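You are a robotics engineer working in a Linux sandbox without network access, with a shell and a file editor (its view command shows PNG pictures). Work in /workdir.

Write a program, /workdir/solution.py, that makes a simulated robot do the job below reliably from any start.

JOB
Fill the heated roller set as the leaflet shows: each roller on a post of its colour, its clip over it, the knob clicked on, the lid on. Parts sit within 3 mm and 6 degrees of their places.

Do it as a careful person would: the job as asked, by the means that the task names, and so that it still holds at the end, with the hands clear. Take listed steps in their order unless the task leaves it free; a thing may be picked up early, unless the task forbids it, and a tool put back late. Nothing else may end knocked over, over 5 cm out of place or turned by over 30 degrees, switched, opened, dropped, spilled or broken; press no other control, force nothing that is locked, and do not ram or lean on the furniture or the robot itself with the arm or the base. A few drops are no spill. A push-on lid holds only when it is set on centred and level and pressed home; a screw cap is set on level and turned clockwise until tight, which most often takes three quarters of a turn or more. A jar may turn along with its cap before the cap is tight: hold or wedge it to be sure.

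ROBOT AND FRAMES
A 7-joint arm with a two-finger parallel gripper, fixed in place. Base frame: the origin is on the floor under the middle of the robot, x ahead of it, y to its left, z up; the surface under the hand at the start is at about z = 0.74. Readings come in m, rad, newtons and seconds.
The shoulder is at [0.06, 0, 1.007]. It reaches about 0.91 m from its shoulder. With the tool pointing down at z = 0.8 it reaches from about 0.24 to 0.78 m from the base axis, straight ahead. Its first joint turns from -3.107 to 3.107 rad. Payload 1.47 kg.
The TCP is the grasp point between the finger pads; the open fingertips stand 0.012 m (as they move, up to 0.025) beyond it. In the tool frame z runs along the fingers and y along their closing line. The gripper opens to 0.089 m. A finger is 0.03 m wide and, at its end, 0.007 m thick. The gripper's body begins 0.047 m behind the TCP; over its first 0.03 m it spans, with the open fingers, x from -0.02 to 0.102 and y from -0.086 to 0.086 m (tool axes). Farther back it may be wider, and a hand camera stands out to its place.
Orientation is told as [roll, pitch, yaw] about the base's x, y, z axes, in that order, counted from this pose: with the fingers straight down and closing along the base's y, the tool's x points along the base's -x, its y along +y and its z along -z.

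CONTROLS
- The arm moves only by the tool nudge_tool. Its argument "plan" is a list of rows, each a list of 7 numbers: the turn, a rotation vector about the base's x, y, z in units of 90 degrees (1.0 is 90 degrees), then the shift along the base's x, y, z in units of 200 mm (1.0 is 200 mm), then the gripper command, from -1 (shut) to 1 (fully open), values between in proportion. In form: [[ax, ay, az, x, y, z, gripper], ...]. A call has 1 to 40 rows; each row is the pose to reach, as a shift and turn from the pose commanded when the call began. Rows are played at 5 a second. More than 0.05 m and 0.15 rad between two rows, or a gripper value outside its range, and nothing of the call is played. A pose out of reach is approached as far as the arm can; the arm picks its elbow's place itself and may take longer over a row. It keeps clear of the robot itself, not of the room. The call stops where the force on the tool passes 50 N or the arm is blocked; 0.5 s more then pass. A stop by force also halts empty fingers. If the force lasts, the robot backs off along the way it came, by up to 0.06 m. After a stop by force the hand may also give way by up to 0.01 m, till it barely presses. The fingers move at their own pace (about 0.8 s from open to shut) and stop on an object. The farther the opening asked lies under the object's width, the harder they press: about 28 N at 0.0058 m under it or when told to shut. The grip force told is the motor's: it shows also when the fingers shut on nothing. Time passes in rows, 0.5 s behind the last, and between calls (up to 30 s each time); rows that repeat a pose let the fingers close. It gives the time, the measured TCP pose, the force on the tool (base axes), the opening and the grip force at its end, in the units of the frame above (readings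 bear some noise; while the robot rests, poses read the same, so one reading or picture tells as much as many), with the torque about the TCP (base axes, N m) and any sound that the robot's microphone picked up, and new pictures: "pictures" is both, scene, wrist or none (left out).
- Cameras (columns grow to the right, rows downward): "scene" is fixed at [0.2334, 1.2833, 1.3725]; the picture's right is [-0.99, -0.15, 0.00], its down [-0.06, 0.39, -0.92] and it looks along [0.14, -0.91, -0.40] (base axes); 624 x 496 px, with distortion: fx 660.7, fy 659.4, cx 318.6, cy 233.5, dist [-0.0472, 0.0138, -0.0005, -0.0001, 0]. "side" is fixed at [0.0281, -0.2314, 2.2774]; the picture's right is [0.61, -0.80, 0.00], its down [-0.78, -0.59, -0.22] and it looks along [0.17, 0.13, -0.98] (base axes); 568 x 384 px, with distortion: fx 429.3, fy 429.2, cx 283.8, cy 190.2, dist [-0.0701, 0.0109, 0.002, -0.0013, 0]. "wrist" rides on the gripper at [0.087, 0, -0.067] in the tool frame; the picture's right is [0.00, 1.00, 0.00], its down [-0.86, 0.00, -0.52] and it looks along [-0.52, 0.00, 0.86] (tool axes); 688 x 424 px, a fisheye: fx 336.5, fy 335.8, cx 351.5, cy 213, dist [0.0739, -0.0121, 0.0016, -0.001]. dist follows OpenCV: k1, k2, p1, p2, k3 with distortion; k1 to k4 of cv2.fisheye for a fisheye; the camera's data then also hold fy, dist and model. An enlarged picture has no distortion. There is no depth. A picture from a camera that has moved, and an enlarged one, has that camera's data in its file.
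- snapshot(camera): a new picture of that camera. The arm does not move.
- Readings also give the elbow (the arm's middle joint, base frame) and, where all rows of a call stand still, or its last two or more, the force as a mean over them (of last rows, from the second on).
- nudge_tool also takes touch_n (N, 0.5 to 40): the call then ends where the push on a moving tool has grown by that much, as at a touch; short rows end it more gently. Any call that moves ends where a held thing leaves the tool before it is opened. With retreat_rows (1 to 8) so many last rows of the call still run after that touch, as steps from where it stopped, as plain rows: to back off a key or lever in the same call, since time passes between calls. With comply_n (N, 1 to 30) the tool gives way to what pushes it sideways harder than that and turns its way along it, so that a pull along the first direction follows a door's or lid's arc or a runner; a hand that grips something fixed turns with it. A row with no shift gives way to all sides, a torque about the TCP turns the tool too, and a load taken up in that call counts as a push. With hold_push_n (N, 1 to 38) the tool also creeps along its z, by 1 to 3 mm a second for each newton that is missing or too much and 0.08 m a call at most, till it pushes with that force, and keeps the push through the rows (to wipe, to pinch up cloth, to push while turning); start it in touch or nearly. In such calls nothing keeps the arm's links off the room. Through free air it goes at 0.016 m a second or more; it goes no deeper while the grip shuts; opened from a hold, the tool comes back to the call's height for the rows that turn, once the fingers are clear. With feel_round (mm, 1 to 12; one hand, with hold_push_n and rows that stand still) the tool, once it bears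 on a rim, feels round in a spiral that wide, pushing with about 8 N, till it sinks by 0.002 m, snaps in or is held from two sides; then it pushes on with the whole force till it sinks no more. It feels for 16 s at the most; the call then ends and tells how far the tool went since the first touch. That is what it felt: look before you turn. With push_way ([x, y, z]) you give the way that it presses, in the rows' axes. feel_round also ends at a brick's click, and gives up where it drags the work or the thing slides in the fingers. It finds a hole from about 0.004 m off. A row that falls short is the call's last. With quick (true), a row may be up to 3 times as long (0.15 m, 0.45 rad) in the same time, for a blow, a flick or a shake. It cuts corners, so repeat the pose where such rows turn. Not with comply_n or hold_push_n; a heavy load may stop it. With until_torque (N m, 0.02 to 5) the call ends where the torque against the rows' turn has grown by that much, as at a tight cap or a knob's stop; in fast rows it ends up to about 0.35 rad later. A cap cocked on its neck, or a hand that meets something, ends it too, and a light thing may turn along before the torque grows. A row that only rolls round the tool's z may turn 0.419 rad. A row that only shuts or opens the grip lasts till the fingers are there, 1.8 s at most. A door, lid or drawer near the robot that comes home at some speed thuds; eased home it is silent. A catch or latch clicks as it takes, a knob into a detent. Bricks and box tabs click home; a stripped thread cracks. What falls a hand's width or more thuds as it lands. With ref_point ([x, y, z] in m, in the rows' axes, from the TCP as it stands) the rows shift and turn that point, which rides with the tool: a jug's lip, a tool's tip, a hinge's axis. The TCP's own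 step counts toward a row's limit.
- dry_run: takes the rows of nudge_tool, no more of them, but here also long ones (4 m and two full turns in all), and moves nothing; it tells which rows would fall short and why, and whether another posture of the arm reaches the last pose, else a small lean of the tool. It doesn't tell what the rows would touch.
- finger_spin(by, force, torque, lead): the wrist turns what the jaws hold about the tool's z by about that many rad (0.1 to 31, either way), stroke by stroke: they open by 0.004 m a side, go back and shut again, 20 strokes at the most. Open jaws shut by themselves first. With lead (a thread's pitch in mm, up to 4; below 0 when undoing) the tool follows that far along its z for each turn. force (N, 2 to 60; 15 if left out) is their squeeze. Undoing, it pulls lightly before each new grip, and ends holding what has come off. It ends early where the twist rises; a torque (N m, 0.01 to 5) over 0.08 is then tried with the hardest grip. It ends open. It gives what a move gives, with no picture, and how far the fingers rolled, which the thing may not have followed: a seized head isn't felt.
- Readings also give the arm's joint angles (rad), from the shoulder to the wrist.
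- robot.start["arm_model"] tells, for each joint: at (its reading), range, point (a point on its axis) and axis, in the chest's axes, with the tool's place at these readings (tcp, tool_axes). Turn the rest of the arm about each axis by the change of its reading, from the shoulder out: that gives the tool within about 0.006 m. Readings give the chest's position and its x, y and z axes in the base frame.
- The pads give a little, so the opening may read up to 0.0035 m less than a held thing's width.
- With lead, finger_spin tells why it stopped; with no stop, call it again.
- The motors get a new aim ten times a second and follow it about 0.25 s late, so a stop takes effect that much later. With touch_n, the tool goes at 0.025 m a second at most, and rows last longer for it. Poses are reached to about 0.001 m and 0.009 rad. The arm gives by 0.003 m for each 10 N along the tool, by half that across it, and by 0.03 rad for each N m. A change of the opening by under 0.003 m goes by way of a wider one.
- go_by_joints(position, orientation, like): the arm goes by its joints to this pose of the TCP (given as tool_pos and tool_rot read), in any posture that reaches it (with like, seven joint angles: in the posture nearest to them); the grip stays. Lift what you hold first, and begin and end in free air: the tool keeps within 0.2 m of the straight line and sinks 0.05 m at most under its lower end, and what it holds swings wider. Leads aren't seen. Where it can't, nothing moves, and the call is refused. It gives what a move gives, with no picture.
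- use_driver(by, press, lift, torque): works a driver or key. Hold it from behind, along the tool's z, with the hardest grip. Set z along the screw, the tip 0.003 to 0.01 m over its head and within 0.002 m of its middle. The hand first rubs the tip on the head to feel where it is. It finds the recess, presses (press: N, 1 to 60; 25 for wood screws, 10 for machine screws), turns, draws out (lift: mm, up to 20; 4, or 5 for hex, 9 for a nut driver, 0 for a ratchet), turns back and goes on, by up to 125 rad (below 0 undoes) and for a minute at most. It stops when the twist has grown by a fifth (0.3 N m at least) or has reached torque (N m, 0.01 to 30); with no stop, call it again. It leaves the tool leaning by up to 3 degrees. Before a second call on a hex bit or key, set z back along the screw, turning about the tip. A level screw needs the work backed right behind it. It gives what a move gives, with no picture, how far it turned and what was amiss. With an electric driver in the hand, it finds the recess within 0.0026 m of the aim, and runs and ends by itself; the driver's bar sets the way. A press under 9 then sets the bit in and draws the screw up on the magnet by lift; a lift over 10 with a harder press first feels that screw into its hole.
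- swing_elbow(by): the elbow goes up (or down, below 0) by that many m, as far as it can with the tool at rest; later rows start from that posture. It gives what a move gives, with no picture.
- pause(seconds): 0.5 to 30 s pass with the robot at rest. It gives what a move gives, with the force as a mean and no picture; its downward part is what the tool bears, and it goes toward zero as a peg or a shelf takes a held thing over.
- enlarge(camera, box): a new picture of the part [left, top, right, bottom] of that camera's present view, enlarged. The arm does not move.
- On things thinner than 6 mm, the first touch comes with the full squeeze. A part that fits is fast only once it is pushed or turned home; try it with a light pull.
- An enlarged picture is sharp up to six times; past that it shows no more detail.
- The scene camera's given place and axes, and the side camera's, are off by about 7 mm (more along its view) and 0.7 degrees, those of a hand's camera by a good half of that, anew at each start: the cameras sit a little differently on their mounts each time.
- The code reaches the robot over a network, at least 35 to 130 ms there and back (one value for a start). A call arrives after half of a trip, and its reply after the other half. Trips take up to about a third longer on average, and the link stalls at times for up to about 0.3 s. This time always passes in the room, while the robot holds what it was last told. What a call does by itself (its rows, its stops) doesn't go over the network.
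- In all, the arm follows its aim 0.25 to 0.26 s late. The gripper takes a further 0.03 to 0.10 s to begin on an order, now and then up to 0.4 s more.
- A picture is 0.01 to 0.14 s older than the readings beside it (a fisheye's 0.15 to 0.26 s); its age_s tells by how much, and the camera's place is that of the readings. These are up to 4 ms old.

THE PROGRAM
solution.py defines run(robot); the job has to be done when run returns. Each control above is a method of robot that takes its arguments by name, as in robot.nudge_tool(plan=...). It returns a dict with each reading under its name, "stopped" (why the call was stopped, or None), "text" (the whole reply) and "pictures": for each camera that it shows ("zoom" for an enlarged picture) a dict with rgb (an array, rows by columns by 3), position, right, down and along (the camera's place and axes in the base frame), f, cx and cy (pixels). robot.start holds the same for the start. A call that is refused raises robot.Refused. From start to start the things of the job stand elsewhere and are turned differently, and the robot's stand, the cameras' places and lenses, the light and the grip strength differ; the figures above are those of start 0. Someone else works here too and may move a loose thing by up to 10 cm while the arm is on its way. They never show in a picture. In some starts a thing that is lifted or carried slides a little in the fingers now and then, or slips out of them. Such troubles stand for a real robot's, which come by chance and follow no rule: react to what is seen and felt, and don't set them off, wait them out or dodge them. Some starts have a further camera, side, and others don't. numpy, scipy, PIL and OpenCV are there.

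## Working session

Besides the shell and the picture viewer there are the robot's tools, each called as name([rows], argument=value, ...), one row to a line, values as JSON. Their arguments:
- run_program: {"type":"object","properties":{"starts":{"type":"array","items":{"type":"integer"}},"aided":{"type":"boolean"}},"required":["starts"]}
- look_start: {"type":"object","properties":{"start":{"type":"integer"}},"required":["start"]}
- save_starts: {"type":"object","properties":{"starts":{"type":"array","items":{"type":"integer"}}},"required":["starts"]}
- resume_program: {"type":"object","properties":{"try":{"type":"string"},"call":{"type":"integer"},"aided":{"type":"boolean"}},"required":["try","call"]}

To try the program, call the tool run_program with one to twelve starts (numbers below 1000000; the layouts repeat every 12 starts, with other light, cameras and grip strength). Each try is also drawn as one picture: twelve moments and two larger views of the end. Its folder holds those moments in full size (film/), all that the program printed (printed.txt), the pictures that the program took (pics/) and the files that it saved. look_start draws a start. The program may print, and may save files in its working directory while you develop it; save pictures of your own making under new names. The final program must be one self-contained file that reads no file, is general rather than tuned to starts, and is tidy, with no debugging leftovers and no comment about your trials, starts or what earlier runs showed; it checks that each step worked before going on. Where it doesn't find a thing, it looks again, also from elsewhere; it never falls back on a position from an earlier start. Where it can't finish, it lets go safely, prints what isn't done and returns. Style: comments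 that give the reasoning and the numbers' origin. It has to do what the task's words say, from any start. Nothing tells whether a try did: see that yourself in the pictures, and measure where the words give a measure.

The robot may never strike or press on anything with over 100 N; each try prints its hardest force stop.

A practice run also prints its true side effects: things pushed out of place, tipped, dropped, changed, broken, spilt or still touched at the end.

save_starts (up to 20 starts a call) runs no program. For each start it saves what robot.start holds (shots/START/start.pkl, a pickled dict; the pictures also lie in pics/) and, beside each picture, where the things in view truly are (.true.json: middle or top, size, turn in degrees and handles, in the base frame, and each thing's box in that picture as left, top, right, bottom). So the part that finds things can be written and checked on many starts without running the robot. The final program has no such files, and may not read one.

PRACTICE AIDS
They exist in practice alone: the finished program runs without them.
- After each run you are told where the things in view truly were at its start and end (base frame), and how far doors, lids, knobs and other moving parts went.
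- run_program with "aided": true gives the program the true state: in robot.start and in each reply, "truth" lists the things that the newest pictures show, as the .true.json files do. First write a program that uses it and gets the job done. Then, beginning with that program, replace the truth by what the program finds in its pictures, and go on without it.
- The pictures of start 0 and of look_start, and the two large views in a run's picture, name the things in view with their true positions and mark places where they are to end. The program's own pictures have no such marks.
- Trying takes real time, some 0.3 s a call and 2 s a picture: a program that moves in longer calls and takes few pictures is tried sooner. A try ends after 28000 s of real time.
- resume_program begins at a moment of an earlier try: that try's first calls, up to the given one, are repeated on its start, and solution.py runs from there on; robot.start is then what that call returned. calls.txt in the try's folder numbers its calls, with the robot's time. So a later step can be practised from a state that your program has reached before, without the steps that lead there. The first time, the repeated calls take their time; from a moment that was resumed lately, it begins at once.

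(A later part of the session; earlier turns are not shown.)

```bash
cd /workdir && cat src/e_plan.py; cat dev.py logs.py mont.py
```

```text
# ---------------------------------------------------------------- room for the hand

CELL = 0.001
MAP_LOW, MAP_HIGH = np.array([-0.4, -1.06]), np.array([1.12, 1.06])  # all that the arm can reach
MARGINS = (0.0015, 0.003, 0.006, 0.012)
CRAMPED = (np.inf, 2.0, 0.8, 0.1, 0.0)  # the cost of a pose, by how many of the margins it keeps
CRUISE = TABLE + 0.145  # the lowest point of hand and load on the way: 0.035 over rollers on their posts


def cells(points):
    last = np.round((MAP_HIGH - MAP_LOW) / CELL) - 1
    return tuple(np.clip(np.rint((points[:, :2] - MAP_LOW) / CELL), 0, last).astype(int).T)


def relief_of(thing):
    """A thing's top as seen from above, once for each margin, and its window in the map."""
    if thing.relief is None:
        pieces = thing.whole()
        cloud = np.concatenate([piece.cloud() for piece in pieces])
        (i0, i1), (j0, j1) = cells(np.array([cloud.min(0) - 0.015, cloud.max(0) + 0.015]))
        top = cloud[:, 2].max()
        points = lattice([*MAP_LOW + CELL * np.array([i0, j0]), top], [*MAP_LOW + CELL * np.array([i1, j1]), top], CELL)
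        heights = np.zeros(points.shape[:2], np.float32)
        points, falling = points.reshape(-1, 3), np.arange(heights.size)
        while len(falling):
            gap = np.min([piece.distance(points[falling]) for piece in pieces], 0)
            heights.flat[falling[gap < 0.0003]] = points[falling[gap < 0.0003], 2]
            points[falling, 2] -= np.maximum(gap, 0.001)
            falling = falling[(gap >= 0.0003) & (points[falling, 2] > cloud[:, 2].min())]
        layers = [cv2.dilate(heights, disc(int(margin / CELL + 0.01))) + margin for margin in MARGINS]
        thing.relief = np.s_[i0:i1 + 1, j0:j1 + 1], np.stack(layers, -1)
    return thing.relief


class Relief:
    """The heights of all that is on the table. What is above them can also be reached from above."""

    def __init__(self, ground, things):
        self.heights = np.repeat(ground[..., None] + np.float32(MARGINS[0]), len(MARGINS), -1)
        for thing in things:
            window, layers = relief_of(thing)
            np.maximum(self.heights[window], layers, out=self.heights[window])

    def room(self, points):
        """How many of the margins these points keep."""
        return int((self.heights[cells(points)] < points[:, 2:]).all(0).sum())


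@functools.lru_cache(None)
def hand_cloud(millimetres):
    """Points on the hand (tool frame) at this opening: close together on the fingers, and with
    3 mm to spare farther up, where its shape is known less well."""
    clouds = []
    for i, (centre, half) in enumerate(zip(*hand_boxes(millimetres / 1000))):
        spare, spacing = (0.0, 0.005 if i % 5 < 2 else 0.009) if i < FINGER_BOXES else (0.003, 0.013)
        cloud = Block(2 * (half + spare), spacing=spacing).cloud
        clouds.append(centre + np.unique(cloud, axis=0))
    return np.concatenate(clouds)


def bulk(opening, held=None):
    """Points on the hand and on what it holds (tool frame)."""
    return np.concatenate([hand_cloud(round(opening * 1000))] + [p.cloud() for p in (held.whole() if held else ())])


def aloft(pose, points):
    """This pose, raised till none of the points (tool frame) is under the cruising height."""
    return pose.shifted(UP * max(CRUISE - pose.out(points)[:, 2].min(), 0))


BOWL = 0.068 * np.concatenate([np.sin(a) * heading(np.linspace(0, 6.28, int(2 + 18 * np.sin(a)))) - np.cos(a) * UP
                               for a in np.linspace(0, np.pi / 2, 5)])  # the links are about 0.1 thick


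def underside(model, joints):
    """Points under the wrist and the forearm, which come low when the hand is tilted."""
    points = model.forward(joints)[1]
    centres = points[5] + np.array([0, 0.2, 0.4, 0.6])[:, None] * (points[3] - points[5])
    return (centres[:, None] + BOWL).reshape(-1, 3)


# ---------------------------------------------------------------- choosing grasps

Grasp = collections.namedtuple("Grasp", "cost tool width opening")  # tool: its pose in the thing's frame
Landing = collections.namedtuple("Landing", "cost pose seat")  # seat is None at a spot on the table
END_OVER_END = np.diag([-1.0, 1.0, -1.0])  # leaves a clip's gap where it is
STEEPEST = np.radians(77)  # the most that the hand is tilted
LET_GO = 0.005  # how much wider than a part the fingers open between its neighbours on the heater
REGRASP = 3.0  # the cost of setting a part down to take it anew


def awkwardness(R):
    """Tilting costs, and more so with the camera underneath, where it sees little."""
    return np.arccos(np.clip(-R[2, 2], -1, 1)) ** 2 + max(-R[2, 0], 0)


def side_grasps(thing):
    """For each turn of the hand with the pads on the thing's sides: its cost, the width, and the
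    tool's poses (thing's frame) at several depths, with their own costs."""
    length, up = thing.shape.length, thing.pose.R[2]
    spins = np.arange(4) * np.pi / 2 if thing.kind == "lid" else np.arange(24) * np.pi / 12
    if thing.kind != "lid" and thing.tilt() > 0.1:
        spins = np.r_[spins, np.arctan2(up[1], up[0]) + np.array([0, np.pi])]  # closing line level
    axis = np.arange(-length / 2, length / 2, 0.001)[:, None] * UP
    for lean in np.radians(np.arange(-165, 181, 15)):
        depths = []
        for along in (0.3, 0.17, 0.04, -0.04, -0.17, -0.3):
            for past in (0.012, 0.007, 0.003, -0.001):
                tip = Pose(tool_axes(0, lean), along * length * UP).nudged([0, 0, past, 0, 0, 0])
                x, _, z = tip.into(axis).T
                contact = 0.001 * ((np.abs(x) < 0.0135) & (np.abs(z + 0.02) < 0.0175)).sum()
                end = np.sign(along)
                to_spare = (end * tip.out([[0.016, 0, 0], [-0.016, 0, 0]])[:, 2]).min() + length / 2
                if contact >= 0.007 and end * np.cos(lean) > -0.01 and to_spare > 0.0035:
                    depths.append((max(1 - contact / 0.021, 0) + 0.1 * (0.3 - abs(along)), tip))
        depths.sort(key=lambda depth: depth[0])
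        for spin in spins if depths else ():
            askew = np.arccos(abs(dict(clip=np.sin(spin), lid=np.cos(spin)).get(thing.kind, 1)))
            if thing.kind == "clip" and askew > 1.06:  # a pad would slip into the gap
                continue
            width = 2 * thing.shape.half[0 if askew > 1.5 else 1]
            yield 1.5 * askew, width, Pose(turn(spin * UP)), depths


def end_grasps(thing):
    """The same with the pads on the two ends of a lying part, to get it out of a tight place."""
    if thing.tilt() < 1.2:
        return
    for end in (UP, -UP):
        R = axes_from([-1, 0, 0], end)
        depths = [(50 * (0.009 - past + abs(aside)), Pose(R, R @ [aside, 0, past]))
                  for aside in (0, 0.008, -0.008) for past in (0.009, 0.003)]
        for lean in np.radians(np.arange(-45, 46, 15)):
            yield 2.0, thing.shape.length, Pose(turn((np.arctan2(*thing.pose.R[2, 1::-1]) + lean) * UP)), depths


class Planner:
    """Chooses how to take a part and where to bring it, for the table as it is now."""

    def __init__(self, arm, table, without=None):
        self.model, self.joints, self.table = arm.model, arm.joints, table
        self.relief = Relief(table.ground, [thing for thing in table.things() if thing is not without])

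    def spots(self):
        """Places on the table to set a part down on, the roomiest first."""
        free = (self.relief.heights[::4, ::4, 0] < TABLE + BOARD + 0.004).astype(np.uint8)
        space = 4 * CELL * cv2.distanceTransform(free, cv2.DIST_L2, 5)
        places = self.table.level_places
        i, j = cells(places)
        away = np.linalg.norm((places - self.model.shoulder)[:, :2], axis=1)
        merit = np.minimum(space[i // 4, j // 4], 0.14) - 0.3 * np.abs(away - 0.48)
        spots = []
        for n in np.argsort(-merit):
            if 0.28 < away[n] < 0.67 and all(np.linalg.norm(places[n] - spot) > 0.07 for spot in spots):
                spots.append(places[n])
            if len(spots) == 6:
                break
        return spots

    def rate(self, pose, opening, held, joints):
        """What a tool pose costs for want of room and in travel from these joint angles, and its posture."""
        hand = bulk(opening)
        cost = CRAMPED[self.relief.room(pose.out(hand))]
        low = self.model.solve(pose) if cost < np.inf else None
        high = None if low is None else self.model.solve(aloft(pose, bulk(opening, held)), low)
        if high is None or self.relief.room(underside(self.model, low)) < 3:
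            return np.inf, None
        return cost + 0.04 * np.abs(high - joints).max() + 0.5 * max(abs(high[6]) - 2.5, 0), high

    def cheapest(self, landings, held, opening, joints, limit):
        best, tool = Landing(limit, None, None), held.pose.inverse()
        rated = [(landing.cost + awkwardness(landing.pose.R @ tool.R), landing) for landing in landings
                 if -(landing.pose.R @ tool.R)[2, 2] > np.cos(STEEPEST)]
        for cost, landing in sorted(rated, key=lambda pair: pair[0]):
            if cost >= best.cost:
                break
            if landing.seat is None:
                footprint = held.at(landing.pose.shifted(0.012 * UP)).whole()[-1].cloud()
                if self.relief.room(footprint) < len(MARGINS):
                    continue
            cost += self.rate(landing.pose @ tool, opening, held, joints)[0]
            if cost < best.cost:
                best = landing._replace(cost=cost)
        return best if best.pose else None

    def on_heater(self, held):
        """The poses in which a held part is on one of its free seats."""
        closing = held.pose.R[1]
        if abs(closing[2]) > 0.5 or held.kind == "clip" and abs(closing[0]) < np.cos(0.56):
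            return []
        yaws = dict(clip=[0.0], lid=[0.0, np.pi]).get(held.kind, np.arange(16) * np.pi / 8)
        if held.kind in ("roller", "knob"):
            yaws = yaws - np.arctan2(closing[1], closing[0])
        ends = [np.eye(3)] if held.colour == "dark" else [np.eye(3), END_OVER_END]
        return [Landing(0.1 * (seat.pose.p[0] != 0), self.table.heater @ seat.pose @ Pose(end @ turn(yaw * UP)), seat)
                for seat in self.table.free_seats(held) for yaw in yaws for end in ends]

    def on_table(self, held):
        """The poses in which it rests at a free spot: on end if the hand can tilt so far, else lying."""
        rests = [(REGRASP, np.eye(3))] + [(REGRASP, END_OVER_END)] * (held.colour != "dark")
        if held.kind != "lid":
            upward = [0, -1, 0] if held.kind == "clip" else -held.pose.R[2] * [1, 1, 0] + [1e-6, 0, 0]
            rests.append((2.5 * REGRASP, axes_from(upward, UP).T))
        for cost, R in rests:
            height = -held.at(Pose(R)).whole()[-1].cloud()[:, 2].min()
            for n, spot in enumerate(self.spots):
                for yaw in np.arange(12) * np.pi / 6:
                    yield Landing(cost + 0.1 * n, Pose(turn(yaw * UP) @ R, spot + height * UP), None)

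    def landing(self, held, width, joints=None, limit=np.inf, seats=True):
        """Where to bring a part that is held so (tool frame): a seat, or a spot for a new grasp."""
        joints = self.joints if joints is None else joints
        best = self.cheapest(self.on_heater(held), held, width + LET_GO, joints, limit) if seats else None
        limit = best.cost if best else limit
        if limit > REGRASP:
            best = self.cheapest(self.on_table(held), held, min(width + 0.016, OPEN), joints, limit) or best
        return best

    def grasp(self, thing, shunned=()):
        """The grasp that costs least together with its landing, or None. `shunned` are turns of the
        hand that have failed on this part."""
        options = []
        for cost, width, spin, depths in itertools.chain(side_grasps(thing), end_grasps(thing)):
            R = thing.pose.R @ spin.R @ depths[0][1].R
            if -R[2, 2] > np.cos(STEEPEST) and abs(R[2, 1]) < 0.45:
                cost += awkwardness(R) + sum(1.5 * (np.linalg.norm(R - old) < 0.6) for old in shunned)
                options.append((cost, width, spin, depths))
        best, weighed = Grasp(np.inf, None, None, None), 0
        for cost, width, spin, depths in sorted(options, key=lambda option: option[0]):
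            if cost >= best.cost or best.tool and weighed > 60:
                break
            fits = []
            for (shallow, tip), gap in itertools.product(depths, (0.016, 0.008)):
                if not fits or shallow + CRAMPED[3] < min(fits)[0]:
                    tool, opening = (spin @ tip).nudged([0, 0, -fingertip(width), 0, 0, 0]), min(width + gap, OPEN)
                    reaching = bulk(opening) + (fingertip(width) - fingertip(opening)) * UP
                    room = self.relief.room((thing.pose @ tool).out(reaching))
                    fits += [(shallow + CRAMPED[room], len(fits), shallow, tool, opening)] * (room > 0)
            if not fits or cost + min(fits)[0] >= best.cost:
                continue
            _, _, shallow, tool, opening = min(fits)
            held = thing.at(tool.inverse())
            more, joints = self.rate(thing.pose @ tool, opening, held, self.joints)
            cost += shallow + more
            if cost < best.cost:
                weighed += 1
                landing = self.landing(held, width, joints, best.cost - cost)
                if landing:
                    best = Grasp(cost + landing.cost, tool, width, opening)
        return best if best.tool else None

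    def route(self, goal, points):
        """Postures to pass on the way to `goal`, so that these points (tool frame) stay clear: none,
        or ones with the hand drawn in and up."""
        start = self.joints
        drawn_in = [np.r_[joints[0], -0.3, 0, 1.85, 0, 1.6, joints[6]] for joints in (start, goal)]
        for vias in ([], [(drawn_in[0] + drawn_in[1] + start + goal) / 4], drawn_in[:1], drawn_in[1:]):
            stops = [start, *vias, goal]
            postures = [a + (b - a) * s for a, b in zip(stops, stops[1:]) for s in np.linspace(0.06, 0.94, 14)]
            clouds = (self.model.forward(joints)[0].out(points) for joints in postures)
            if all(cloud[:, 2].min() > CRUISE - 0.018 and self.relief.room(cloud) == len(MARGINS) for cloud in clouds):
                return vias
        return drawn_in
import glob,json,time,pickle,sys
for f in sorted(glob.glob('/workdir/src/[a-k]_*.py')):
    exec(compile(open(f).read(),f,'exec'))
import logs
from mont import mont
np.set_printoptions(precision=2,suppress=True,linewidth=200)
def meas(r): return Pose(Rotation.from_euler('xyz',r['tool_rot']).as_matrix()@TOOL_ZERO,r['tool_pos'])
def dataset(s):
    L=logs.load(glob.glob(f'/workdir/runs/009_start{s}/log.pkl')[0]); st=L[0][3]
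    cam=Camera(st['pictures']['wrist'],meas(st)); G=[]
    for n,name,kw,r,dt in L[1:]:
        if name=='note': G.append((r,[])); continue
        for c,p in r['pictures'].items(): G[-1][1].append(View(logs.pic(p),cam,0.089))
    return st,cam,G
def draw(view,things,gamma=0.7,scale=1):
    im=np.clip(255*(view.rgb[:,:,::-1]/np.percentile(view.rgb,99.5))**gamma,0,255).astype(np.uint8).copy()
    if scale!=1: im=cv2.resize(im,None,fx=scale,fy=scale,interpolation=cv2.INTER_CUBIC)
    for t in things:
        P=t.pose.out(t.shape.outline(t.pose.into(view.pose.p))[0]); px=(view.project(P)+.5)*scale-.5
        for u,v in np.round(px).astype(int):
            if 0<=u<im.shape[1] and 0<=v<im.shape[0]: im[v:v+1+(view.dist is None),u:u+1+(view.dist is None)]=(0,255,255) if t.kind!='clip' else (0,255,0)
    return im
def masks(v):
    im=(draw(v,[])*0.6).astype(np.uint8)
    for c,col in (('dark',(0,255,255)),('purple',(255,0,120)),('teal',(200,255,0)),('pink',(120,80,255))):
        im[(v.map('mask',c)>0)]=col
    im[v.map('clear')==0]//=3
    return im
def caldata(s):
    st,cam,G=dataset(s); g,R,p,HR,Hp=pickle.load(open('/workdir/cal.pkl','rb'))[s]; cam.gain=g; cam.error=Pose(R,p); return st,cam,G,Pose(HR,Hp)
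def truthing(t):
    c=dict(s='pink',m='teal',l='purple')[t['name'][0]]; k=t['name'].split()[-1]
    return Thing(k,c,SHAPES[k,c],Pose(turn(np.radians(t['yaw'])*UP),t['centre']))
KN=np.array([(286,-574),(566,-62),(403,-237),(537,79),(668,-56),(502,1),(642,85),(590,140),(641,70),(270,-526),(288,-388),(716,-98)])/1e3
HN=np.array([(592,-387),(700,132),(560,-366),(853,94),(874,116),(744,131),(791,162),(764,195),(697,195),(596,-488),(590,-445),(819,117)])/1e3
def crop(v,P,h,things=(),scale=4,im=None):
    im=draw(v,things,scale=scale) if im is None else cv2.resize(im,None,fx=scale,fy=scale,interpolation=0)
    c=(v.project(np.array(P))+.5)*scale
    return cv2.getRectSubPix(im,(int(2*h*scale),)*2,(float(round(c[0]))-.5,float(round(c[1]))-.5))
import pickle,cv2,numpy as np,glob
def load(run):
    f=open(glob.glob(f'/workdir/runs/{run}*/log.pkl')[0] if not str(run).endswith('pkl') else run,'rb'); out=[]
    while True:
        try: out.append(pickle.load(f))
        except EOFError: return out
def pic(p):
    p=dict(p); p['rgb']=cv2.imdecode(np.frombuffer(p['jpg'],np.uint8),1)[:,:,::-1].copy(); return p
import sys,cv2,numpy as np
def mont(ims,cols,out=None,h=None,gain=None):
    if h: ims=[cv2.resize(i,None,fx=h/i.shape[0],fy=h/i.shape[0],interpolation=cv2.INTER_AREA if h<i.shape[0] else cv2.INTER_CUBIC) for i in ims]
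    H=max(i.shape[0] for i in ims);W=max(i.shape[1] for i in ims)
    rows=(len(ims)+cols-1)//cols
    o=np.zeros((rows*H,cols*W,3),np.uint8)
    for k,i in enumerate(ims):
        if gain: i=np.clip(i*float(gain),0,255).astype(np.uint8)
        o[k//cols*H:k//cols*H+i.shape[0],k%cols*W:k%cols*W+i.shape[1]]=i
    if out: cv2.imwrite(out,o)
    return o
if __name__=='__main__':
    out,cols,h,gain=sys.argv[1],int(sys.argv[2]),int(sys.argv[3]),float(sys.argv[4])
    ims=[]
    for f in sys.argv[5:]:
        i=cv2.imread(f); cv2.putText(i,f.split('/')[-1][:-4],(5,20),0,0.6,(0,255,255),1); ims.append(i)
    mont(ims,cols,out,h or None,gain)
```

```bash
cd /workdir && ls runs/010_start7 && grep -v '^ *$' runs/010_start7/printed.txt | cut -c1-220 | head -150
```

```text
calls.txt
film
film.png
log.pkl
pics
printed.txt
solution.py
40 39.5 heater 0.7906008958816528 | F [ 1.   0.4 -0.3] w 0.0889 
59 74.5 calibrated 8.867658903854211e-05 [0.3733952  0.25236364 0.78784055] -140.80041318571068 [ 0.00304414 -0.00453443  0.00031356] [-0.00033536  0.00602861 -0.00054582] | F [-0.7 -0.8  0.1] w 0.0889 
   saw purple roller [0.1648 0.3104 0.7704] 0 0.87 3
   saw purple roller [0.3971 0.4782 0.7728] 0 0.86 2
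   saw purple roller [0.1996 0.4771 0.78  ] 0 0.8 1
   saw purple clip [0.2493 0.7838 0.7689] 0 0.66 3
   saw purple clip [0.4652 0.4309 0.7695] 0 0.61 2
   saw purple clip [0.1883 0.3834 0.7779] 0 0.56 1
   saw teal clip [0.5944 0.3253 0.7585] 89 0.88 3
   saw teal roller [0.339  0.6752 0.7718] 0 0.86 3
   saw teal roller [0.1228 0.4692 0.7801] 0 0.85 2
   saw teal clip [ 0.5634 -0.0769  0.7769] 0 0.72 2
   saw teal roller [-0.0777  0.5842  0.7714] 0 0.72 1
   saw teal clip [ 0.4721 -0.0273  0.7701] 0 0.67 1
   saw pink roller [0.0294 0.5171 0.7806] 0 0.92 3
   saw pink roller [0.0558 0.4106 0.7726] 0 0.88 2
   saw pink roller [0.0008 0.6618 0.7717] 0 0.88 1
   saw pink clip [0.4916 0.369  0.7694] 0 0.81 3
   saw pink clip [ 0.6398 -0.1459  0.7689] 0 0.74 2
   saw pink clip [0.6174 0.0339 0.7778] 0 0.72 1
   saw lid [0.7621 0.1938 0.8377] 3 0.73 1
   saw lid [0.315  0.2182 0.826 ] 7 0.32 0
   saw knob [0.5904 0.1406 0.7565] 0 0.82 1
   saw knob [0.326  0.1959 0.8139] 75 0.4 0
59 74.5 PICK purple roller [0.165 0.31  0.77 ] tilt 0 hand 0 cost 0.15 0.052 | F [-0.7 -0.8  0.1] w 0.0889 
64 91.5 look purple roller [0.1659 0.3098 0.7717] [ 1.1 -0.6  1.3] [0.  0.  2.3] 0.9 | F [ 0.  -1.1  0.1] w 0.0522 
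66 94.1 down [ 1.   0.4 -0.5] [ 0.9 -0.8  0. ] | F [ 0.5 -0.3 -0.1] w 0.0522 
67 95.3 shut [ 1.   0.4 -0.4] 0.036 25.8 | F [-0.1  0.1 -0.9] w 0.0363 
68 96.8 landing (np.float64(0.03), array([0.   , 0.051, 0.031]), array([0.406, 0.213, 0.819])) | F [ 0.7 -0.2 -1.1] w 0.0363 
72 100.3 in hand [-0.67 -0.18  0.72] [ 0.  -0.9  0. ] 0.67 | F [-1.   0.  -0.3] w 0.0363 
   heater [-0.72  0.31  0.  ] 0.8 0.91
73 101.2 lag [-0.22 -0.14 -0.  ] [ 0. -1. -0.] | F [ 0.2 -0.8  0.3] w 0.0363 
74 102.0   at [-0.18 -0.8  55.46] [0.02, 0.0, -0.01]  | F [-0.4 -0.1 -0.6] w 0.0363 
75 102.9   at [ 0.42 -0.5  48.66] [-0.01, 0.05, -0.02]  | F [-1.3  0.  -0.2] w 0.0363 
76 104.3   at [ 0.05 -0.19 28.77] [0.2, -0.02, -0.02]  | F [ 0.4  2.2 -0.2] w 0.0363 
77 105.8   at [-0.14 -0.47  4.67] [0.16, -0.01, 0.0]  | F [0.3 2.9 0.2] w 0.0363 
78 107.0   at [ 0.33 -0.58  0.36] [0.03, 0.08, 0.03]  | F [-0.4  0.2  0.9] w 0.0363 stopped in row 1: the force on the tool changed by as much as was asked; the commanded pose now lies on the row's line, as far along as 
81 109.3 PICK purple roller [0.397 0.478 0.773] tilt 0 hand 0 cost 0.25 0.052 | F [-0.2  0.1 -0.3] w 0.0418 
86 116.4 look purple roller [0.3977 0.4783 0.7699] [ 0.6  0.1 -2.8] [0.  0.  1.6] 0.9 | F [0.2 0.9 0. ] w 0.0521 
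88 119.0 down [-0.3 -0.1  0.3] [ 0.1 -0.5 -0. ] | F [ 0.1 -0.2 -0.1] w 0.0521 
89 120.2 shut [-0.4 -0.2  0.4] 0.036 26.0 | F [-0.1  0.8 -0.5] w 0.0358 
90 121.7 landing (np.float64(0.12), array([-0.06 ,  0.051,  0.031]), array([0.452, 0.251, 0.819])) | F [-0.3  1.1 -0.9] w 0.0358 
94 125.0 in hand [-0.11 -0.31 -0.86] [ 0.  -0.3 -0.1] 0.77 | F [0.2 0.5 0. ] w 0.0358 
   heater [-1.    0.03  0.  ] -0.6 0.78
95 125.9 lag [ 0.2  -0.29 -0.  ] [ 4. -0.  3.] | F [ 0.   0.5 -0.7] w 0.0358 
96 126.6   at [ 0.41  0.12 54.57] [-0.02, -0.01, 0.0]  | F [-0.4  1.5 -0.7] w 0.0358 
97 127.5   at [ 0.49 -0.07 47.87] [-0.02, 0.03, -0.01]  | F [-0.2  0.2 -0.4] w 0.0358 
98 128.9   at [-0.04 -0.36 26.57] [-0.02, 0.13, 0.01]  | F [-2.7 -0.3  0.5] w 0.0358 
99 130.4   at [-0.24 -0.26  3.97] [0.01, 0.07, 0.0]  | F [-4.4  0.1 -0.2] w 0.0358 
100 131.3   at [-0.05 -0.18 -0.23] [-0.07, 0.1, -0.03]  | F [-4.4 -1.3  7.8] w 0.0358 
103 134.0 PICK purple roller [0.2   0.477 0.78 ] tilt 0 hand 0 cost 0.36 0.052 | F [-0.9  0.1 -0.2] w 0.0421 
108 138.6 look purple roller [0.2003 0.4771 0.7783] [ 0.6  0.  -1.7] [ 0.  -0.  -0.7] 0.9 | F [-0.4  0.2  0.4] w 0.0521 
110 141.2 down [-0.5 -0.8 -0.9] [-0.1  0.3 -0. ] | F [-0.6 -1.   0. ] w 0.0521 
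111 142.8 shut [-0.7 -0.7  0.1] 0.036 25.4 | F [-1.  -0.4 -0.5] w 0.036 
112 144.4 landing (np.float64(0.13), array([0.06 , 0.051, 0.031]), array([0.36 , 0.176, 0.819])) | F [-0.3 -0.7 -1.3] w 0.036 
116 148.7 in hand [-0.73 -0.23 -0.44] [ 0.  -0.2  0.1] 0.77 | F [ 0.1 -0.7  0.6] w 0.036 
   heater [0.06 0.62 0.  ] -1.7 0.8
117 150.3 lag [-0.51 -0.32 -0.  ] [ 3. -1. -2.] | F [0.3 0.1 0. ] w 0.036 
118 151.1   at [ 0.63  0.36 56.9 ] [0.01, 0.02, 0.01]  | F [0.1 0.3 1.1] w 0.036 
119 152.0   at [-0.67  0.46 48.3 ] [0.04, 0.03, -0.01]  | F [0.6 0.1 0. ] w 0.036 
120 153.4   at [-0.37  0.26 27.1 ] [-0.01, 0.02, 0.0]  | F [-0.6 -0.5  0.4] w 0.036 
121 154.8   at [-0.49  0.28  4.49] [-0.06, -0.06, 0.0]  | F [ 0.6 -1.6  0.8] w 0.036 
122 156.0   at [-0.57  0.46 -0.2 ] [-0.03, 0.02, 0.01]  | F [-0.1 -0.4 -0.2] w 0.036 stopped in row 1: the force on the tool changed by as much as was asked; the commanded pose now lies on the row's line, as far along as
125 158.1 PICK purple clip [0.465 0.431 0.769] tilt 0 hand 15 cost 1.2 0.0572 | F [-0.5  0.2  0.8] w 0.0421 
130 164.3 look purple clip [0.4674 0.431  0.7696] [2.2 0.1 0.1] [-0.   0.   1.9] 0.68 | F [-0.1 -0.1 -0.4] w 0.0568 
132 167.0 down [ 0.1 -0.4 -1.3] [ 0.9  0.5 -0. ] | F [1.1 0.1 0.2] w 0.0568 
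133 168.7 shut [-0.3 -0.2 -1.1] 0.0412 24.8 | F [ 0.6 -0.6  0.9] w 0.0411 
134 170.2 landing (np.float64(0.96), array([0.   , 0.051, 0.028]), array([0.406, 0.213, 0.816])) | F [ 0.   0.7 -0.9] w 0.0411 
138 175.4 in hand [-0.04 -0.53  0.13] [ 0.1 -0.5  0.3] 0.78 | F [-0.3  0.3 -0.3] w 0.0411 
   heater [ 1.72 -0.3   0.  ] 1.4 0.96
139 176.3 lag [-0.2   0.26 -0.  ] [-0. -2. -1.] | F [-0.1  0.9 -0.2] w 0.0411 
140 177.1   at [ 1.    0.92 64.93] [-0.04, 0.04, -0.03]  | F [ 0.4 -0.3 -0.3] w 0.0411 
141 178.0   at [ 0.5   1.12 56.83] [-0.03, -0.02, 0.01]  | F [ 0.2 -0.3 -1. ] w 0.0411 
142 179.5   at [ 0.44  0.99 31.53] [-0.01, 0.01, 0.02]  | F [-1.2  0.6 -0.2] w 0.0411 
143 181.2   at [0.44 1.29 3.93] [-0.02, 0.0, 0.02]  | F [-0.1  0.3  0.7] w 0.0411 
144 182.4   at [0.74 1.39 1.93] [-0.01, -0.01, 0.0]  | F [-0.3  0.5 -0.2] w 0.0411 stopped in row 1: the force on the tool changed by as much as was asked; the commanded pose now lies on the row's line, as far along as t
147 184.7 PICK purple clip [0.188 0.383 0.778] tilt 0 hand 15 cost 2.08 0.0572 | F [ 0.4  0.7 -0.1] w 0.0472 
152 190.9 look purple clip [0.1872 0.384  0.777 ] [-1.1  0.6 -0.9] [ 0.  0. -2.] 0.72 | F [1.4 0.  0.9] w 0.0574 
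154 193.5 down [-0.2 -0.5  1. ] [-0.1 -0.7 -0. ] | F [-0.6 -0.4 -0.8] w 0.0574 
155 195.2 shut [-0.1 -0.4  1.3] 0.0412 26.1 | F [-0.1  0.4 -0.1] w 0.0415 
156 196.9 landing (np.float64(1.1), array([0.06 , 0.051, 0.028]), array([0.358, 0.175, 0.816])) | F [ 0.  -0.4  0.4] w 0.0415 
162 205.1 in hand [-0.19 -0.45 -0.43] [ 0.1  0.1 -0.5] 0.77 | F [-0.4  0.  -1. ] w 0.0415 
   heater [-0.45  0.82  0.  ] 1.4 0.75
163 206.0 lag [ 0.16  0.39 -0.  ] [ 1. -3. -3.] | F [-0.1  0.   0.2] w 0.0415 
164 206.7   at [-0.27  0.52 64.21] [0.01, -0.03, -0.03]  | F [ 1.3 -0.3 -0.5] w 0.0415 
165 207.6   at [-0.07  0.32 56.51] [0.0, -0.02, 0.03]  | F [0.1 0.4 0.4] w 0.0415 
166 209.2   at [ 0.23  1.12 31.21] [-0.02, -0.04, 0.02]  | F [-0.3 -0.5 -0.2] w 0.0415 
167 210.8   at [0.43 0.92 4.21] [0.0, 0.01, 0.02]  | F [ 0.3 -1.1 -0.7] w 0.0415 
168 212.0   at [1.47 1.04 1.3 ] [0.01, -0.02, 0.0]  | F [0.5 1.2 0.1] w 0.0415 stopped in row 1: the force on the tool changed by as much as was asked; the commanded pose now lies on the row's line, as far along as the t
171 214.5 PICK purple clip [0.249 0.784 0.769] tilt 0 hand 30 cost 2.53 0.0572 | F [-0.6 -0.7  0.7] w 0.0472 
178 223.5 look purple clip [0.2502 0.7844 0.7703] [0.9 0.5 1.5] [-0.   0.  -1.6] 0.4 | F [0.  0.3 0.9] w 0.0569 
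180 226.4 down [-0.3 -0.1  0.6] [ 0.6 -0.  -0. ] | F [ 1.2 -0.1  1. ] w 0.0569 
181 228.1 shut [-0.3  0.   0.9] 0.0412 25.4 | F [-0.4  0.5 -0.4] w 0.0413 
182 229.7 landing (np.float64(1.3), array([-0.06 ,  0.051,  0.028]), array([0.452, 0.25 , 0.816])) | F [ 0.1  0.1 -1.7] w 0.0413 
182 229.7 via [ 0.88  0.17  0.    1.56  0.01  1.4  -0.96] | F [ 0.1  0.1 -1.7] w 0.0413 
188 237.9 in hand [ 0.24 -0.36  0.53] [ 0.  -0.1 -0.1] 0.73 | F [ 0.4 -1.2  0.5] w 0.0413 
   heater [ 0.03 -1.03  0.  ] -1.9 0.72
189 238.9 lag [-0.85 -0.71 -0.  ] [-4. -3.  0.] | F [-0.7 -0.4 -0.4] w 0.0413 
190 239.7   at [-0.08  0.11 64.55] [-0.03, 0.01, -0.02]  | F [0.2 0.8 0.3] w 0.0413 
191 240.6   at [-1.38 -0.69 55.75] [0.01, 0.01, 0.01]  | F [ 0.6  0.3 -0.1] w 0.0413 
192 242.1   at [-1.28  0.31 30.65] [-0.03, -0.01, 0.03]  | F [-0.1  0.   0.4] w 0.0413 
193 243.7   at [-1.49  0.15  3.46] [0.0, 0.03, -0.05]  | F [0.3 0.  0.6] w 0.0413 
194 244.9   at [-0.68 -0.19  2.15] [0.01, 0.0, 0.01]  | F [ 0.2 -0.5  0.7] w 0.0413 stopped in row 1: the force on the tool changed by as much as was asked; the commanded pose now lies on the row's line, as far along as 
197 248.0 PICK teal roller [0.123 0.469 0.78 ] tilt 0 hand 0 cost 0.27 0.046 | F [-0.4  0.2  0.1] w 0.0474 
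204 258.4 look teal roller [0.123  0.4688 0.7783] [ 0.2 -0.4 -1.8] [ 0.  -0.  -0.2] 0.9 | F [-0.3  0.9 -0.4] w 0.0455 
206 261.0 down [ 0.3 -0.9 -0.6] [-0.6  0.1 -0. ] | F [-0.3 -0.1 -0.6] w 0.0455 
207 262.2 shut [ 0.3 -1.  -0.5] 0.03 25.7 | F [-0.1 -0.3 -0.1] w 0.0293 
208 263.8 landing (np.float64(0.13), array([0.   , 0.   , 0.031]), array([0.373, 0.253, 0.819])) | F [-0.6  0.2 -0.5] w 0.0293 
212 268.8 in hand [ 0.   -0.32 -0.39] [ 0.1 -0.1  0.1] 0.74 | F [0.6 0.7 0.2] w 0.0293 
   heater [-0.11  0.58  0.  ] -0.6 0.83
213 269.7 lag [ 0.22 -0.35 -0.  ] [-3. -3. -0.] | F [-0.1 -0.2  0.2] w 0.0293 
214 270.5   at [ 0.61  0.15 56.72] [-0.06, 0.03, 0.0]  | F [-0.2  0.2  0.2] w 0.0293 
215 271.3   at [ 7.900e-01 -1.000e-02  4.802e+01] [0.0, 0.02, 0.01]  | F [-0.6 -0.8  0.2] w 0.0293 
216 272.7   at [ 1.11 -0.4  26.72] [0.07, 0.12, 0.02]  | F [-3.2  0.6  0.3] w 0.0293 
217 274.2   at [ 0.91 -0.19  5.02] [0.02, 0.07, -0.04]  | F [-3.1  1.4  0.7] w 0.0293 
218 275.1   at [ 0.85 -0.3   0.12] [-0.06, 0.16, 0.01]  | F [-4.8  0.6  5.9] w 0.0293 
221 277.8 PICK teal roller [-0.078  0.584  0.771] tilt 0 hand 0 cost 0.39 0.046 | F [ 0.  -0.9 -0.5] w 0.0352 
228 285.9 look teal roller [-0.0775  0.5834  0.772 ] [ 0.2 -0.8  0.5] [ 0. -0. -2.] 0.79 | F [-0.2  0.4  0.2] w 0.0463 
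230 288.4 down [0.2 0.6 0.2] [-0.4 -0.5 -0. ] | F [ 0.1 -0.5  0.3] w 0.0463 
231 289.6 shut [0.2 0.7 0.4] 0.03 25.5 | F [ 0.9  0.9 -0.3] w 0.0295 
232 291.2 landing (np.float64(0.24), array([-0.06 ,  0.   ,  0.031]), array([0.419, 0.29 , 0.819])) | F [ 1.1  0.2 -0.5] w 0.0295 
238 297.6 in hand [-0.44 -0.51  0.91] [ 0.1 -0.8 -0.3] 0.77 | F [-0.3 -0.5 -0.7] w 0.0295 
   heater [-0.77  0.49  0.  ] -5.7 0.76
239 299.3 lag [-0.76 -0.68 -0.  ] [-1. -5.  3.] | F [-0.5 -0.1  0.3] w 0.0295 
240 300.1   at [ 0.28 -0.43 55.81] [0.01, 0.01, 0.02]  | F [-0.1  0.3 -0.6] w 0.0295 
241 300.9   at [-0.42 -0.13 48.61] [0.0, -0.02, 0.0]  | F [0.1 1.1 0.6] w 0.0295 
242 302.3   at [-0.36  0.17 27.21] [-0.05, 0.07, -0.02]  | F [-2.8  1.   0. ] w 0.0295 
243 303.8   at [-0.92  0.1   3.21] [0.02, -0.02, 0.05]  | F [-1.   1.3  0.6] w 0.0295 
244 305.0   at [-1.22  0.4   0.61] [-0.02, 0.0, -0.03]  | F [ 0.  -1.2  0.1] w 0.0295 stopped in row 1: the force on the tool changed by as much as was asked; the commanded pose now lies on the row's line, as far along a
247 307.1 PICK teal roller [0.339 0.675 0.772] tilt 0 hand 30 cost 1.29 0.046 | F [-0.5 -1.   0.2] w 0.0356 
254 316.9 look teal roller [0.3396 0.6749 0.7708] [ 0.6 -0.3 -1. ] [0.  0.  2.4] 0.83 | F [ 0.  -0.3 -0.1] w 0.0454 
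256 319.8 down [-0.  -0.1 -1.5] [ 0.4 -0.6 -0. ] | F [-0.1 -1.1  1.1] w 0.0454 
257 320.9 shut [-0.2 -0.1 -1.5] 0.03 25.6 | F [ 0.3 -0.1  0.2] w 0.0295 
258 322.5 landing (np.float64(0.52), array([0.06 , 0.   , 0.031]), array([0.327, 0.215, 0.819])) | F [ 0.6 -0.4 -1.1] w 0.0295 
262 326.5 in hand [ 0.7  -0.27  0.2 ] [ 0.   1.2 -0.9] 0.85 | F [-0.2  1.1  0.9] w 0.0295 
   heater [ 0.68 -0.62  0.  ] 3.1 0.49
263 327.4 lag [ 0.29  0.29 -0.  ] [-0.  3. -2.] | F [ 1.  -0.1 -0.7] w 0.0295 
264 328.2   at [-0.43  0.15 56.57] [-0.01, 0.03, -0.01]  | F [-0.2 -0.4 -0.5] w 0.0295 
265 329.1   at [ 1.00e-02 -7.40e-01  4.88e+01] [-0.07, -0.12, 0.0]  | F [ 0.6 -1.   1.2] w 0.0295 
266 330.5   at [ 0.79 -1.32 28.21] [-0.07, -0.14, 0.03]  | F [ 2.7 -1.2  0.7] w 0.0295 
267 331.9   at [ 0.64 -1.27  5.6 ] [-0.07, -0.12, 0.08]  | F [ 3.1 -0.3  0.7] w 0.0295 
268 333.3   at [ 0.78 -1.02  0.45] [-0.06, -0.08, -0.02]  | F [ 0.  -0.8  0.6] w 0.0295 stopped in row 1: the force on the tool changed by as much as was asked; the commanded pose now lies on the row's line, as far along
271 335.6 PICK teal clip [ 0.472 -0.027  0.77 ] tilt 0 hand 0 cost 1.04 0.051199999999999996 | F [-0.8  0.1  1. ] w 0.0352 
278 344.2 look teal clip [ 0.4736 -0.0275  0.7695] [ 1.4 -0.3 -0.6] [-0.   0.  -0.1] 0.75 | F [0.3 0.6 0.7] w 0.0513 
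280 347.0 down [ 0.7  0.6 -1.3] [ 0.5 -0.5  0. ] | F [-0.2  0.8  0.2] w 0.0513 
281 348.7 shut [ 0.8  0.6 -1. ] 0.035199999999999995 25.9 | F [ 0.9 -0.2 -0.6] w 0.0351 
282 350.4 landing (np.float64(0.85), array([0.   , 0.   , 0.028]), array([0.373, 0.253, 0.816])) | F [ 1.1 -0.8  0.2] w 0.0351 
286 354.7 in hand [ 0.41 -0.43  0.86] [0.1 0.2 0.2] 0.67 | F [0.1 0.2 0.2] w 0.0351 
   heater [-0.26  0.99 -0.  ] -4.3 0.66
287 355.7 lag [ 0.1   0.18 -0.  ] [ 1. -4. -4.] | F [ 0.5  0.  -0.4] w 0.0351 
```

```bash
cd /workdir && grep -v '^ *$' runs/010_start7/printed.txt | tail -n +150 | grep -v '  at \| lag \| down ' | sed 's/| F.*w /w /; s/np.float64//; s/array//g' | cut -c1-170; grep '  at \|felt' runs/010_start7/printed.txt | tail -12 | cut -c1-600
```

```text
295 364.1 PICK teal clip [ 0.563 -0.077  0.777] tilt 0 hand 0 cost 1.14 0.051199999999999996 w 0.0412 
300 369.9 look teal clip [ 0.5655 -0.0774  0.7785] [ 2.1 -0.5  1.6] [ 0.  -0.  -0.1] 0.84 w 0.0511 
303 374.4 shut [-0.2 -1.  -0.6] 0.035199999999999995 25.3 w 0.0352 
304 375.9 landing ((0.96), ([-0.06 ,  0.   ,  0.028]), ([0.42 , 0.29 , 0.816])) w 0.0352 
308 380.4 in hand [-0.3  -0.45  1.42] [ 0.1  0.2 -0.3] 0.71 w 0.0352 
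   heater [-0.07  0.15  0.  ] -2.3 0.66
317 389.9 PICK teal clip [0.594 0.325 0.758] tilt 89 hand 29 cost 5.13 0.051199999999999996 w 0.0412 
322 395.9 look teal clip [0.5949 0.3253 0.7574] [ 0.4  0.  -1.1] [ 0.4 -0.8 -0.3] 0.91 w 0.0512 
325 399.7 shut [-0.  -0.2  1.1] 0.035199999999999995 26.2 w 0.0351 
326 401.2 landing ((4.12), ([0.06 , 0.   , 0.028]), ([0.327, 0.215, 0.816])) w 0.0351 
326 401.2 via [ 0.9  -0.1   0.01  2.02 -0.15  1.28 -0.43] w 0.0351 
332 407.7 in hand [ 0.48 -0.22  0.42] [ 0.  -0.1 -0.3] 0.8 w 0.0351 
   heater [-0.41 -2.89  0.  ] 15.4 0.64
341 417.4 PICK pink roller [0.056 0.411 0.773] tilt 0 hand 0 cost 0.26 0.04 w 0.041 
341 417.4 via [ 1.31 -0.18  0.06  2.09 -0.2   1.43 -0.96] w 0.041 
348 426.9 look pink roller [0.0543 0.4107 0.7725] [-1.5  0.1 -0.1] [-0.  -0.  -4.7] 0.81 w 0.0402 
351 430.7 shut [-0.7  0.1 -1.1] 0.024 25.8 w 0.0232 
352 432.3 landing ((0.13), ([ 0.   , -0.045,  0.031]), ([0.343, 0.289, 0.819])) w 0.0232 
356 437.4 in hand [-0.31 -0.32  0.84] [ 0.1 -1.1  0.2] 0.71 w 0.0232 
   heater [-0.    1.86  0.  ] -9.0 0.67
365 446.1 PICK pink roller [0.029 0.517 0.781] tilt 0 hand 0 cost 0.37 0.04 w 0.0296 
370 453.6 look pink roller [0.0298 0.5169 0.7786] [ 0.3 -0.2 -2. ] [ 0.  -0.  -0.5] 0.89 w 0.0397 
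373 457.4 shut [ 0.1 -1.5 -0.4] 0.024 26.1 w 0.0235 
374 459.0 landing ((0.23), ([ 0.06 , -0.045,  0.031]), ([0.298, 0.25 , 0.819])) w 0.0235 
378 462.5 in hand [ 6.25  0.05 -5.58] [ 0.1 -7.   0.9] 0.81 w 0.0235 
   heater [ 0.43  0.17 -0.  ] 6.7 0.69
383 476.9   felt [-4.74  0.95  5.36] time: 476.9
tool_pos: [0.2995, 0.2488, 0.8492]
tool_rot: [-0.023, 0.066, -0.438]
wrist_force: [0.1, -0.9, 1.7]
mean force: [-2.08, 0.63, 9.26]
moment: [0.03, 0.03, 0.0]
grip_width: 0.0232
finger_force: 26.0
joint angles: [0.826, -0.192, -0.049, 2.609, 0.065, 0.77, -1.974]
elbow: [0.0603, -0.0055, 1.3039]
joints allow a turn about the tool's z of: [5.585, -1.047]
the tool went since the first touch: [-0.0044, 0.0021, -0.0345]
chest position: [0.0001, 0.0, 1.0071]
chest axes: [[1.0, 0.0, 0.0001], [0.0, 1.0, 0.0], [-0.0001, 0.0, 1.0]]
stopped in row 6: it sank and bears again, or is held from two sides; the commanded pose is now the measured one w the measured one
386 479.6 PICK pink roller [0.001 0.662 0.772] tilt 0 hand 0 cost 0.4 0.04 w 0.0293 
391 486.6 look pink roller [0.001  0.6616 0.7702] [ 0.2 -0.2 -1.5] [-0.  -0.  -5.8] 0.89 w 0.0393 
394 490.3 shut [-0.1  1.   1.6] 0.024 26.3 w 0.0232 
395 492.0 landing ((0.24), ([-0.06 , -0.045,  0.031]), ([0.391, 0.326, 0.819])) w 0.0232 
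399 496.2 in hand [ 6.22 -0.27 -5.86] [ 0.1 -6.6 -0.1] 0.83 w 0.0232 
   heater [0.89 0.75 0.  ] -2.3 0.66
404 508.4   felt [-1.57  4.79  5.26] time: 508.4
tool_pos: [0.3919, 0.3246, 0.851]
tool_rot: [-0.016, 0.051, -1.279]
wrist_force: [0.4, 0.1, 1.6]
mean force: [-1.89, 1.84, 8.04]
moment: [0.0, -0.01, -0.03]
grip_width: 0.0232
finger_force: 26.4
joint angles: [0.789, 0.14, -0.033, 2.236, 0.082, 0.759, -1.166]
elbow: [0.1235, 0.0635, 1.2909]
joints allow a turn about the tool's z of: [4.189, -1.92]
the tool went since the first touch: [-0.0009, 0.0057, -0.033]
chest position: [0.0001, 0.0, 1.0071]
chest axes: [[1.0, 0.0, 0.0], [0.0, 1.0, 0.0], [0.0, 0.0, 1.0]]
stopped in row 6: it sank and bears again, or is held from two sides; the commanded pose is now the measured one w the measured one
407 510.5 PICK pink clip [0.617 0.034 0.778] tilt 0 hand 0 cost 0.98 0.045200000000000004 w 0.0296 
412 516.9 look pink clip [0.6201 0.0342 0.7783] [2.7 0.4 0.6] [-0.   0.   2.8] 0.81 w 0.0458 
415 520.9 shut [ 2.1  1.6 -0.2] 0.0292 25.5 w 0.0292 
416 522.4 landing ((0.83), ([ 0.   , -0.045,  0.028]), ([0.344, 0.286, 0.816])) w 0.0292 
420 527.5 in hand [ 0.59 -0.43  0.91] [ 0.1 -1.1  0.2] 0.68 w 0.0292 
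   heater [ 0.05 -0.88  0.  ] 0.6 0.78
429 537.0 PICK pink clip [0.492 0.369 0.769] tilt 0 hand 0 cost 1.14 0.045200000000000004 w 0.0359 
434 542.5 look pink clip [0.4931 0.3695 0.769 ] [ 1.6  0.5 -0.4] [-0.   0.  -0.5] 0.91 w 0.0454 
437 546.5 shut [0.9 0.1 1.5] 0.0292 26.0 w 0.0295 
438 548.1 landing ((0.96), ([-0.06 , -0.045,  0.028]), ([0.391, 0.325, 0.816])) w 0.0295 
442 552.4 in hand [ 0.46 -0.46  0.23] [ 0.1 -0.1 -0.1] 0.76 w 0.0295 
   heater [-0.51  0.12  0.  ] -0.0 0.46
451 562.0 PICK pink clip [ 0.64  -0.146  0.769] tilt 0 hand 0 cost 1.17 0.045200000000000004 w 0.0358 
458 570.0 look pink clip [ 0.6401 -0.1486  0.7705] [ 0.3 -2.7  1.6] [0.  0.  1.4] 0.87 w 0.0455 
461 574.1 shut [-0.2  0.1 -0.7] 0.0292 26.0 w 0.029 
462 575.6 landing ((1.02), ([ 0.06 , -0.045,  0.028]), ([0.298, 0.248, 0.816])) w 0.029 
468 583.3 in hand [-0.5  -0.44  0.62] [ 0.1 -1.1 -0.5] 0.67 w 0.029 
   heater [ 0.33 -0.73  0.  ] 2.8 0.53
477 592.7 PICK knob [0.59  0.141 0.756] tilt 0 hand 0 cost 1.6 0.046 w 0.0344 
482 599.1 look knob [0.5902 0.1407 0.757 ] [-0.2  0.2  0.5] [-0.   0.   5.3] 0.86 w 0.0464 
485 602.6 shut [ 0.6 -0.4  1.6] 0.03 25.4 w 0.0298 
486 604.2 landing ((0.23), ([ 0.055  , -0.097  ,  0.00125]), ([0.268, 0.292, 0.789])) w 0.0298 
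490 609.6 in hand [ 0.18 -0.29 -0.64] [ 0.   0.1 -0.2] 0.74 w 0.0298 
   heater [-1.53  0.59  0.  ] 34.6 0.63
494 615.8   felt [-0.39  2.98 -2.26] time: 615.8
tool_pos: [0.269, 0.2909, 0.8086]
tool_rot: [-0.003, 0.009, -0.841]
wrist_force: [-0.4, -1.2, 1.0]
mean force: [-1.65, -1.27, 10.1]
moment: [0.06, 0.01, 0.02]
grip_width: 0.0298
finger_force: 25.7
joint angles: [0.916, -0.065, 0.03, 2.639, 0.021, 0.569, -1.374]
elbow: [0.08, 0.0287, 1.3049]
joints allow a turn about the tool's z of: [4.363, -1.571]
the tool went since the first touch: [-0.0012, 0.0021, -0.0116]
chest position: [0.0001, 0.0, 1.0071]
chest axes: [[1.0, 0.0, 0.0], [0.0, 1.0, 0.0], [0.0, 0.0, 1.0]]
heard: snap
stopped in row 6: it sank and bears again, or is held from two sides; the commanded pose is now the measured one w the measured one
497 618.5 PICK lid [0.762 0.194 0.838] tilt 3 hand 15 cost 3.29 0.08600000000000001 w 0.0362 
502 623.9 look lid [0.7614 0.1946 0.8351] [-0.7  0.8 -2.6] [0.3 2.  0.3] 0.88 w 0.0854 
505 628.1 shut [ 0.4 -0.5  0.3] 0.07 25.9 w 0.0699 
506 629.8 landing ((0.13), ([0.   , 0.006, 0.083]), ([0.378, 0.248, 0.871])) w 0.0699 
510 634.2 in hand [-0.37 -0.23 -0.26] [0.  0.  0.2] 0.62 w 0.0699 
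   heater [-0.07 -0.36 -0.  ] 5.6 0.09
517 648.2   felt [-1.72 -0.48 -3.15] time: 648.2
tool_pos: [0.3746, 0.2491, 0.8869]
tool_rot: [0.005, 0.251, 2.269]
wrist_force: [1.0, 0.1, -1.6]
mean force: [-0.1, -0.25, 7.47]
moment: [0.08, -0.09, 0.07]
grip_width: 0.0699
finger_force: 25.5
joint angles: [0.723, -0.096, 0.059, 2.4, -0.316, 0.888, 1.862]
elbow: [0.0765, 0.0162, 1.3031]
joints allow a turn about the tool's z of: [1.222, -4.887]
the tool went since the first touch: [-0.0026, -0.0012, -0.0082]
chest position: [0.0002, 0.0001, 1.0071]
chest axes: [[1.0, 0.0, -0.0001], [0.0, 1.0, -0.0001], [0.0001, 0.0001, 1.0]]
stopped in row 6: it sank and bears again, or is held from two sides; the commanded pose is now the measured one w the measured one
520 650.4 via [ 0.72 -0.3   0.    1.85  0.    1.6   1.84] w 0.0756 
real 877.2884347438812                                                                                                                                                    
472 587.7   at [ 0.6  -0.61 31.05] [0.09, 0.0, -0.02]  | F [-0.3  3.7  0.8] w 0.029 
473 589.3   at [ 0.3  -0.11  5.35] [0.03, 0.02, 0.01]  | F [-0.8  2.7  2. ] w 0.029 
474 590.4   at [ 0.12 -0.18  1.76] [0.0, 0.0, 0.0]  | F [-1.   2.6 -0.1] w 0.029 stopped in row 1: the force on the tool changed by as much as was asked; the commanded pose now lies on the row's line, as far along as the tool got
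492 611.3   at [ 0.1   0.8  10.13] [-0.05, -0.01, -0.02]  | F [0.2 0.8 0. ] w 0.0298 
493 612.3   at [ 0.7  -0.    9.53] [-0.01, 0.03, -0.03]  | F [-0.1 -0.7  0.7] w 0.0298 stopped in row 1: the force on the tool changed by as much as was asked; the commanded pose now lies on the row's line, as far along as the tool got
494 615.8   felt [-0.39  2.98 -2.26] time: 615.8
512 636.0   at [ 0.77  0.32 71.16] [-0.01, -0.02, -0.01]  | F [ 0.4 -0.4 -2. ] w 0.0699 
513 636.9   at [ 0.42  0.38 62.66] [0.04, 0.01, -0.02]  | F [ 0.1 -1.5 -2.5] w 0.0699 
514 638.6   at [-0.38 -0.32 34.46] [0.01, 0.03, 0.02]  | F [ 1.1  0.4 -1.6] w 0.0699 
515 640.4   at [0.27 0.01 5.37] [-0.23, 0.09, -0.07]  | F [-0.8 -0.1 -0.2] w 0.0699 
516 641.5   at [0.59 0.14 4.77] [0.03, -0.11, -0.06]  | F [ 1.1 -0.3 -1.2] w 0.0699 stopped in row 1: the force on the tool changed by as much as was asked; the commanded pose now lies on the row's line, as far along as the tool got
517 648.2   felt [-1.72 -0.48 -3.15] time: 648.2
```

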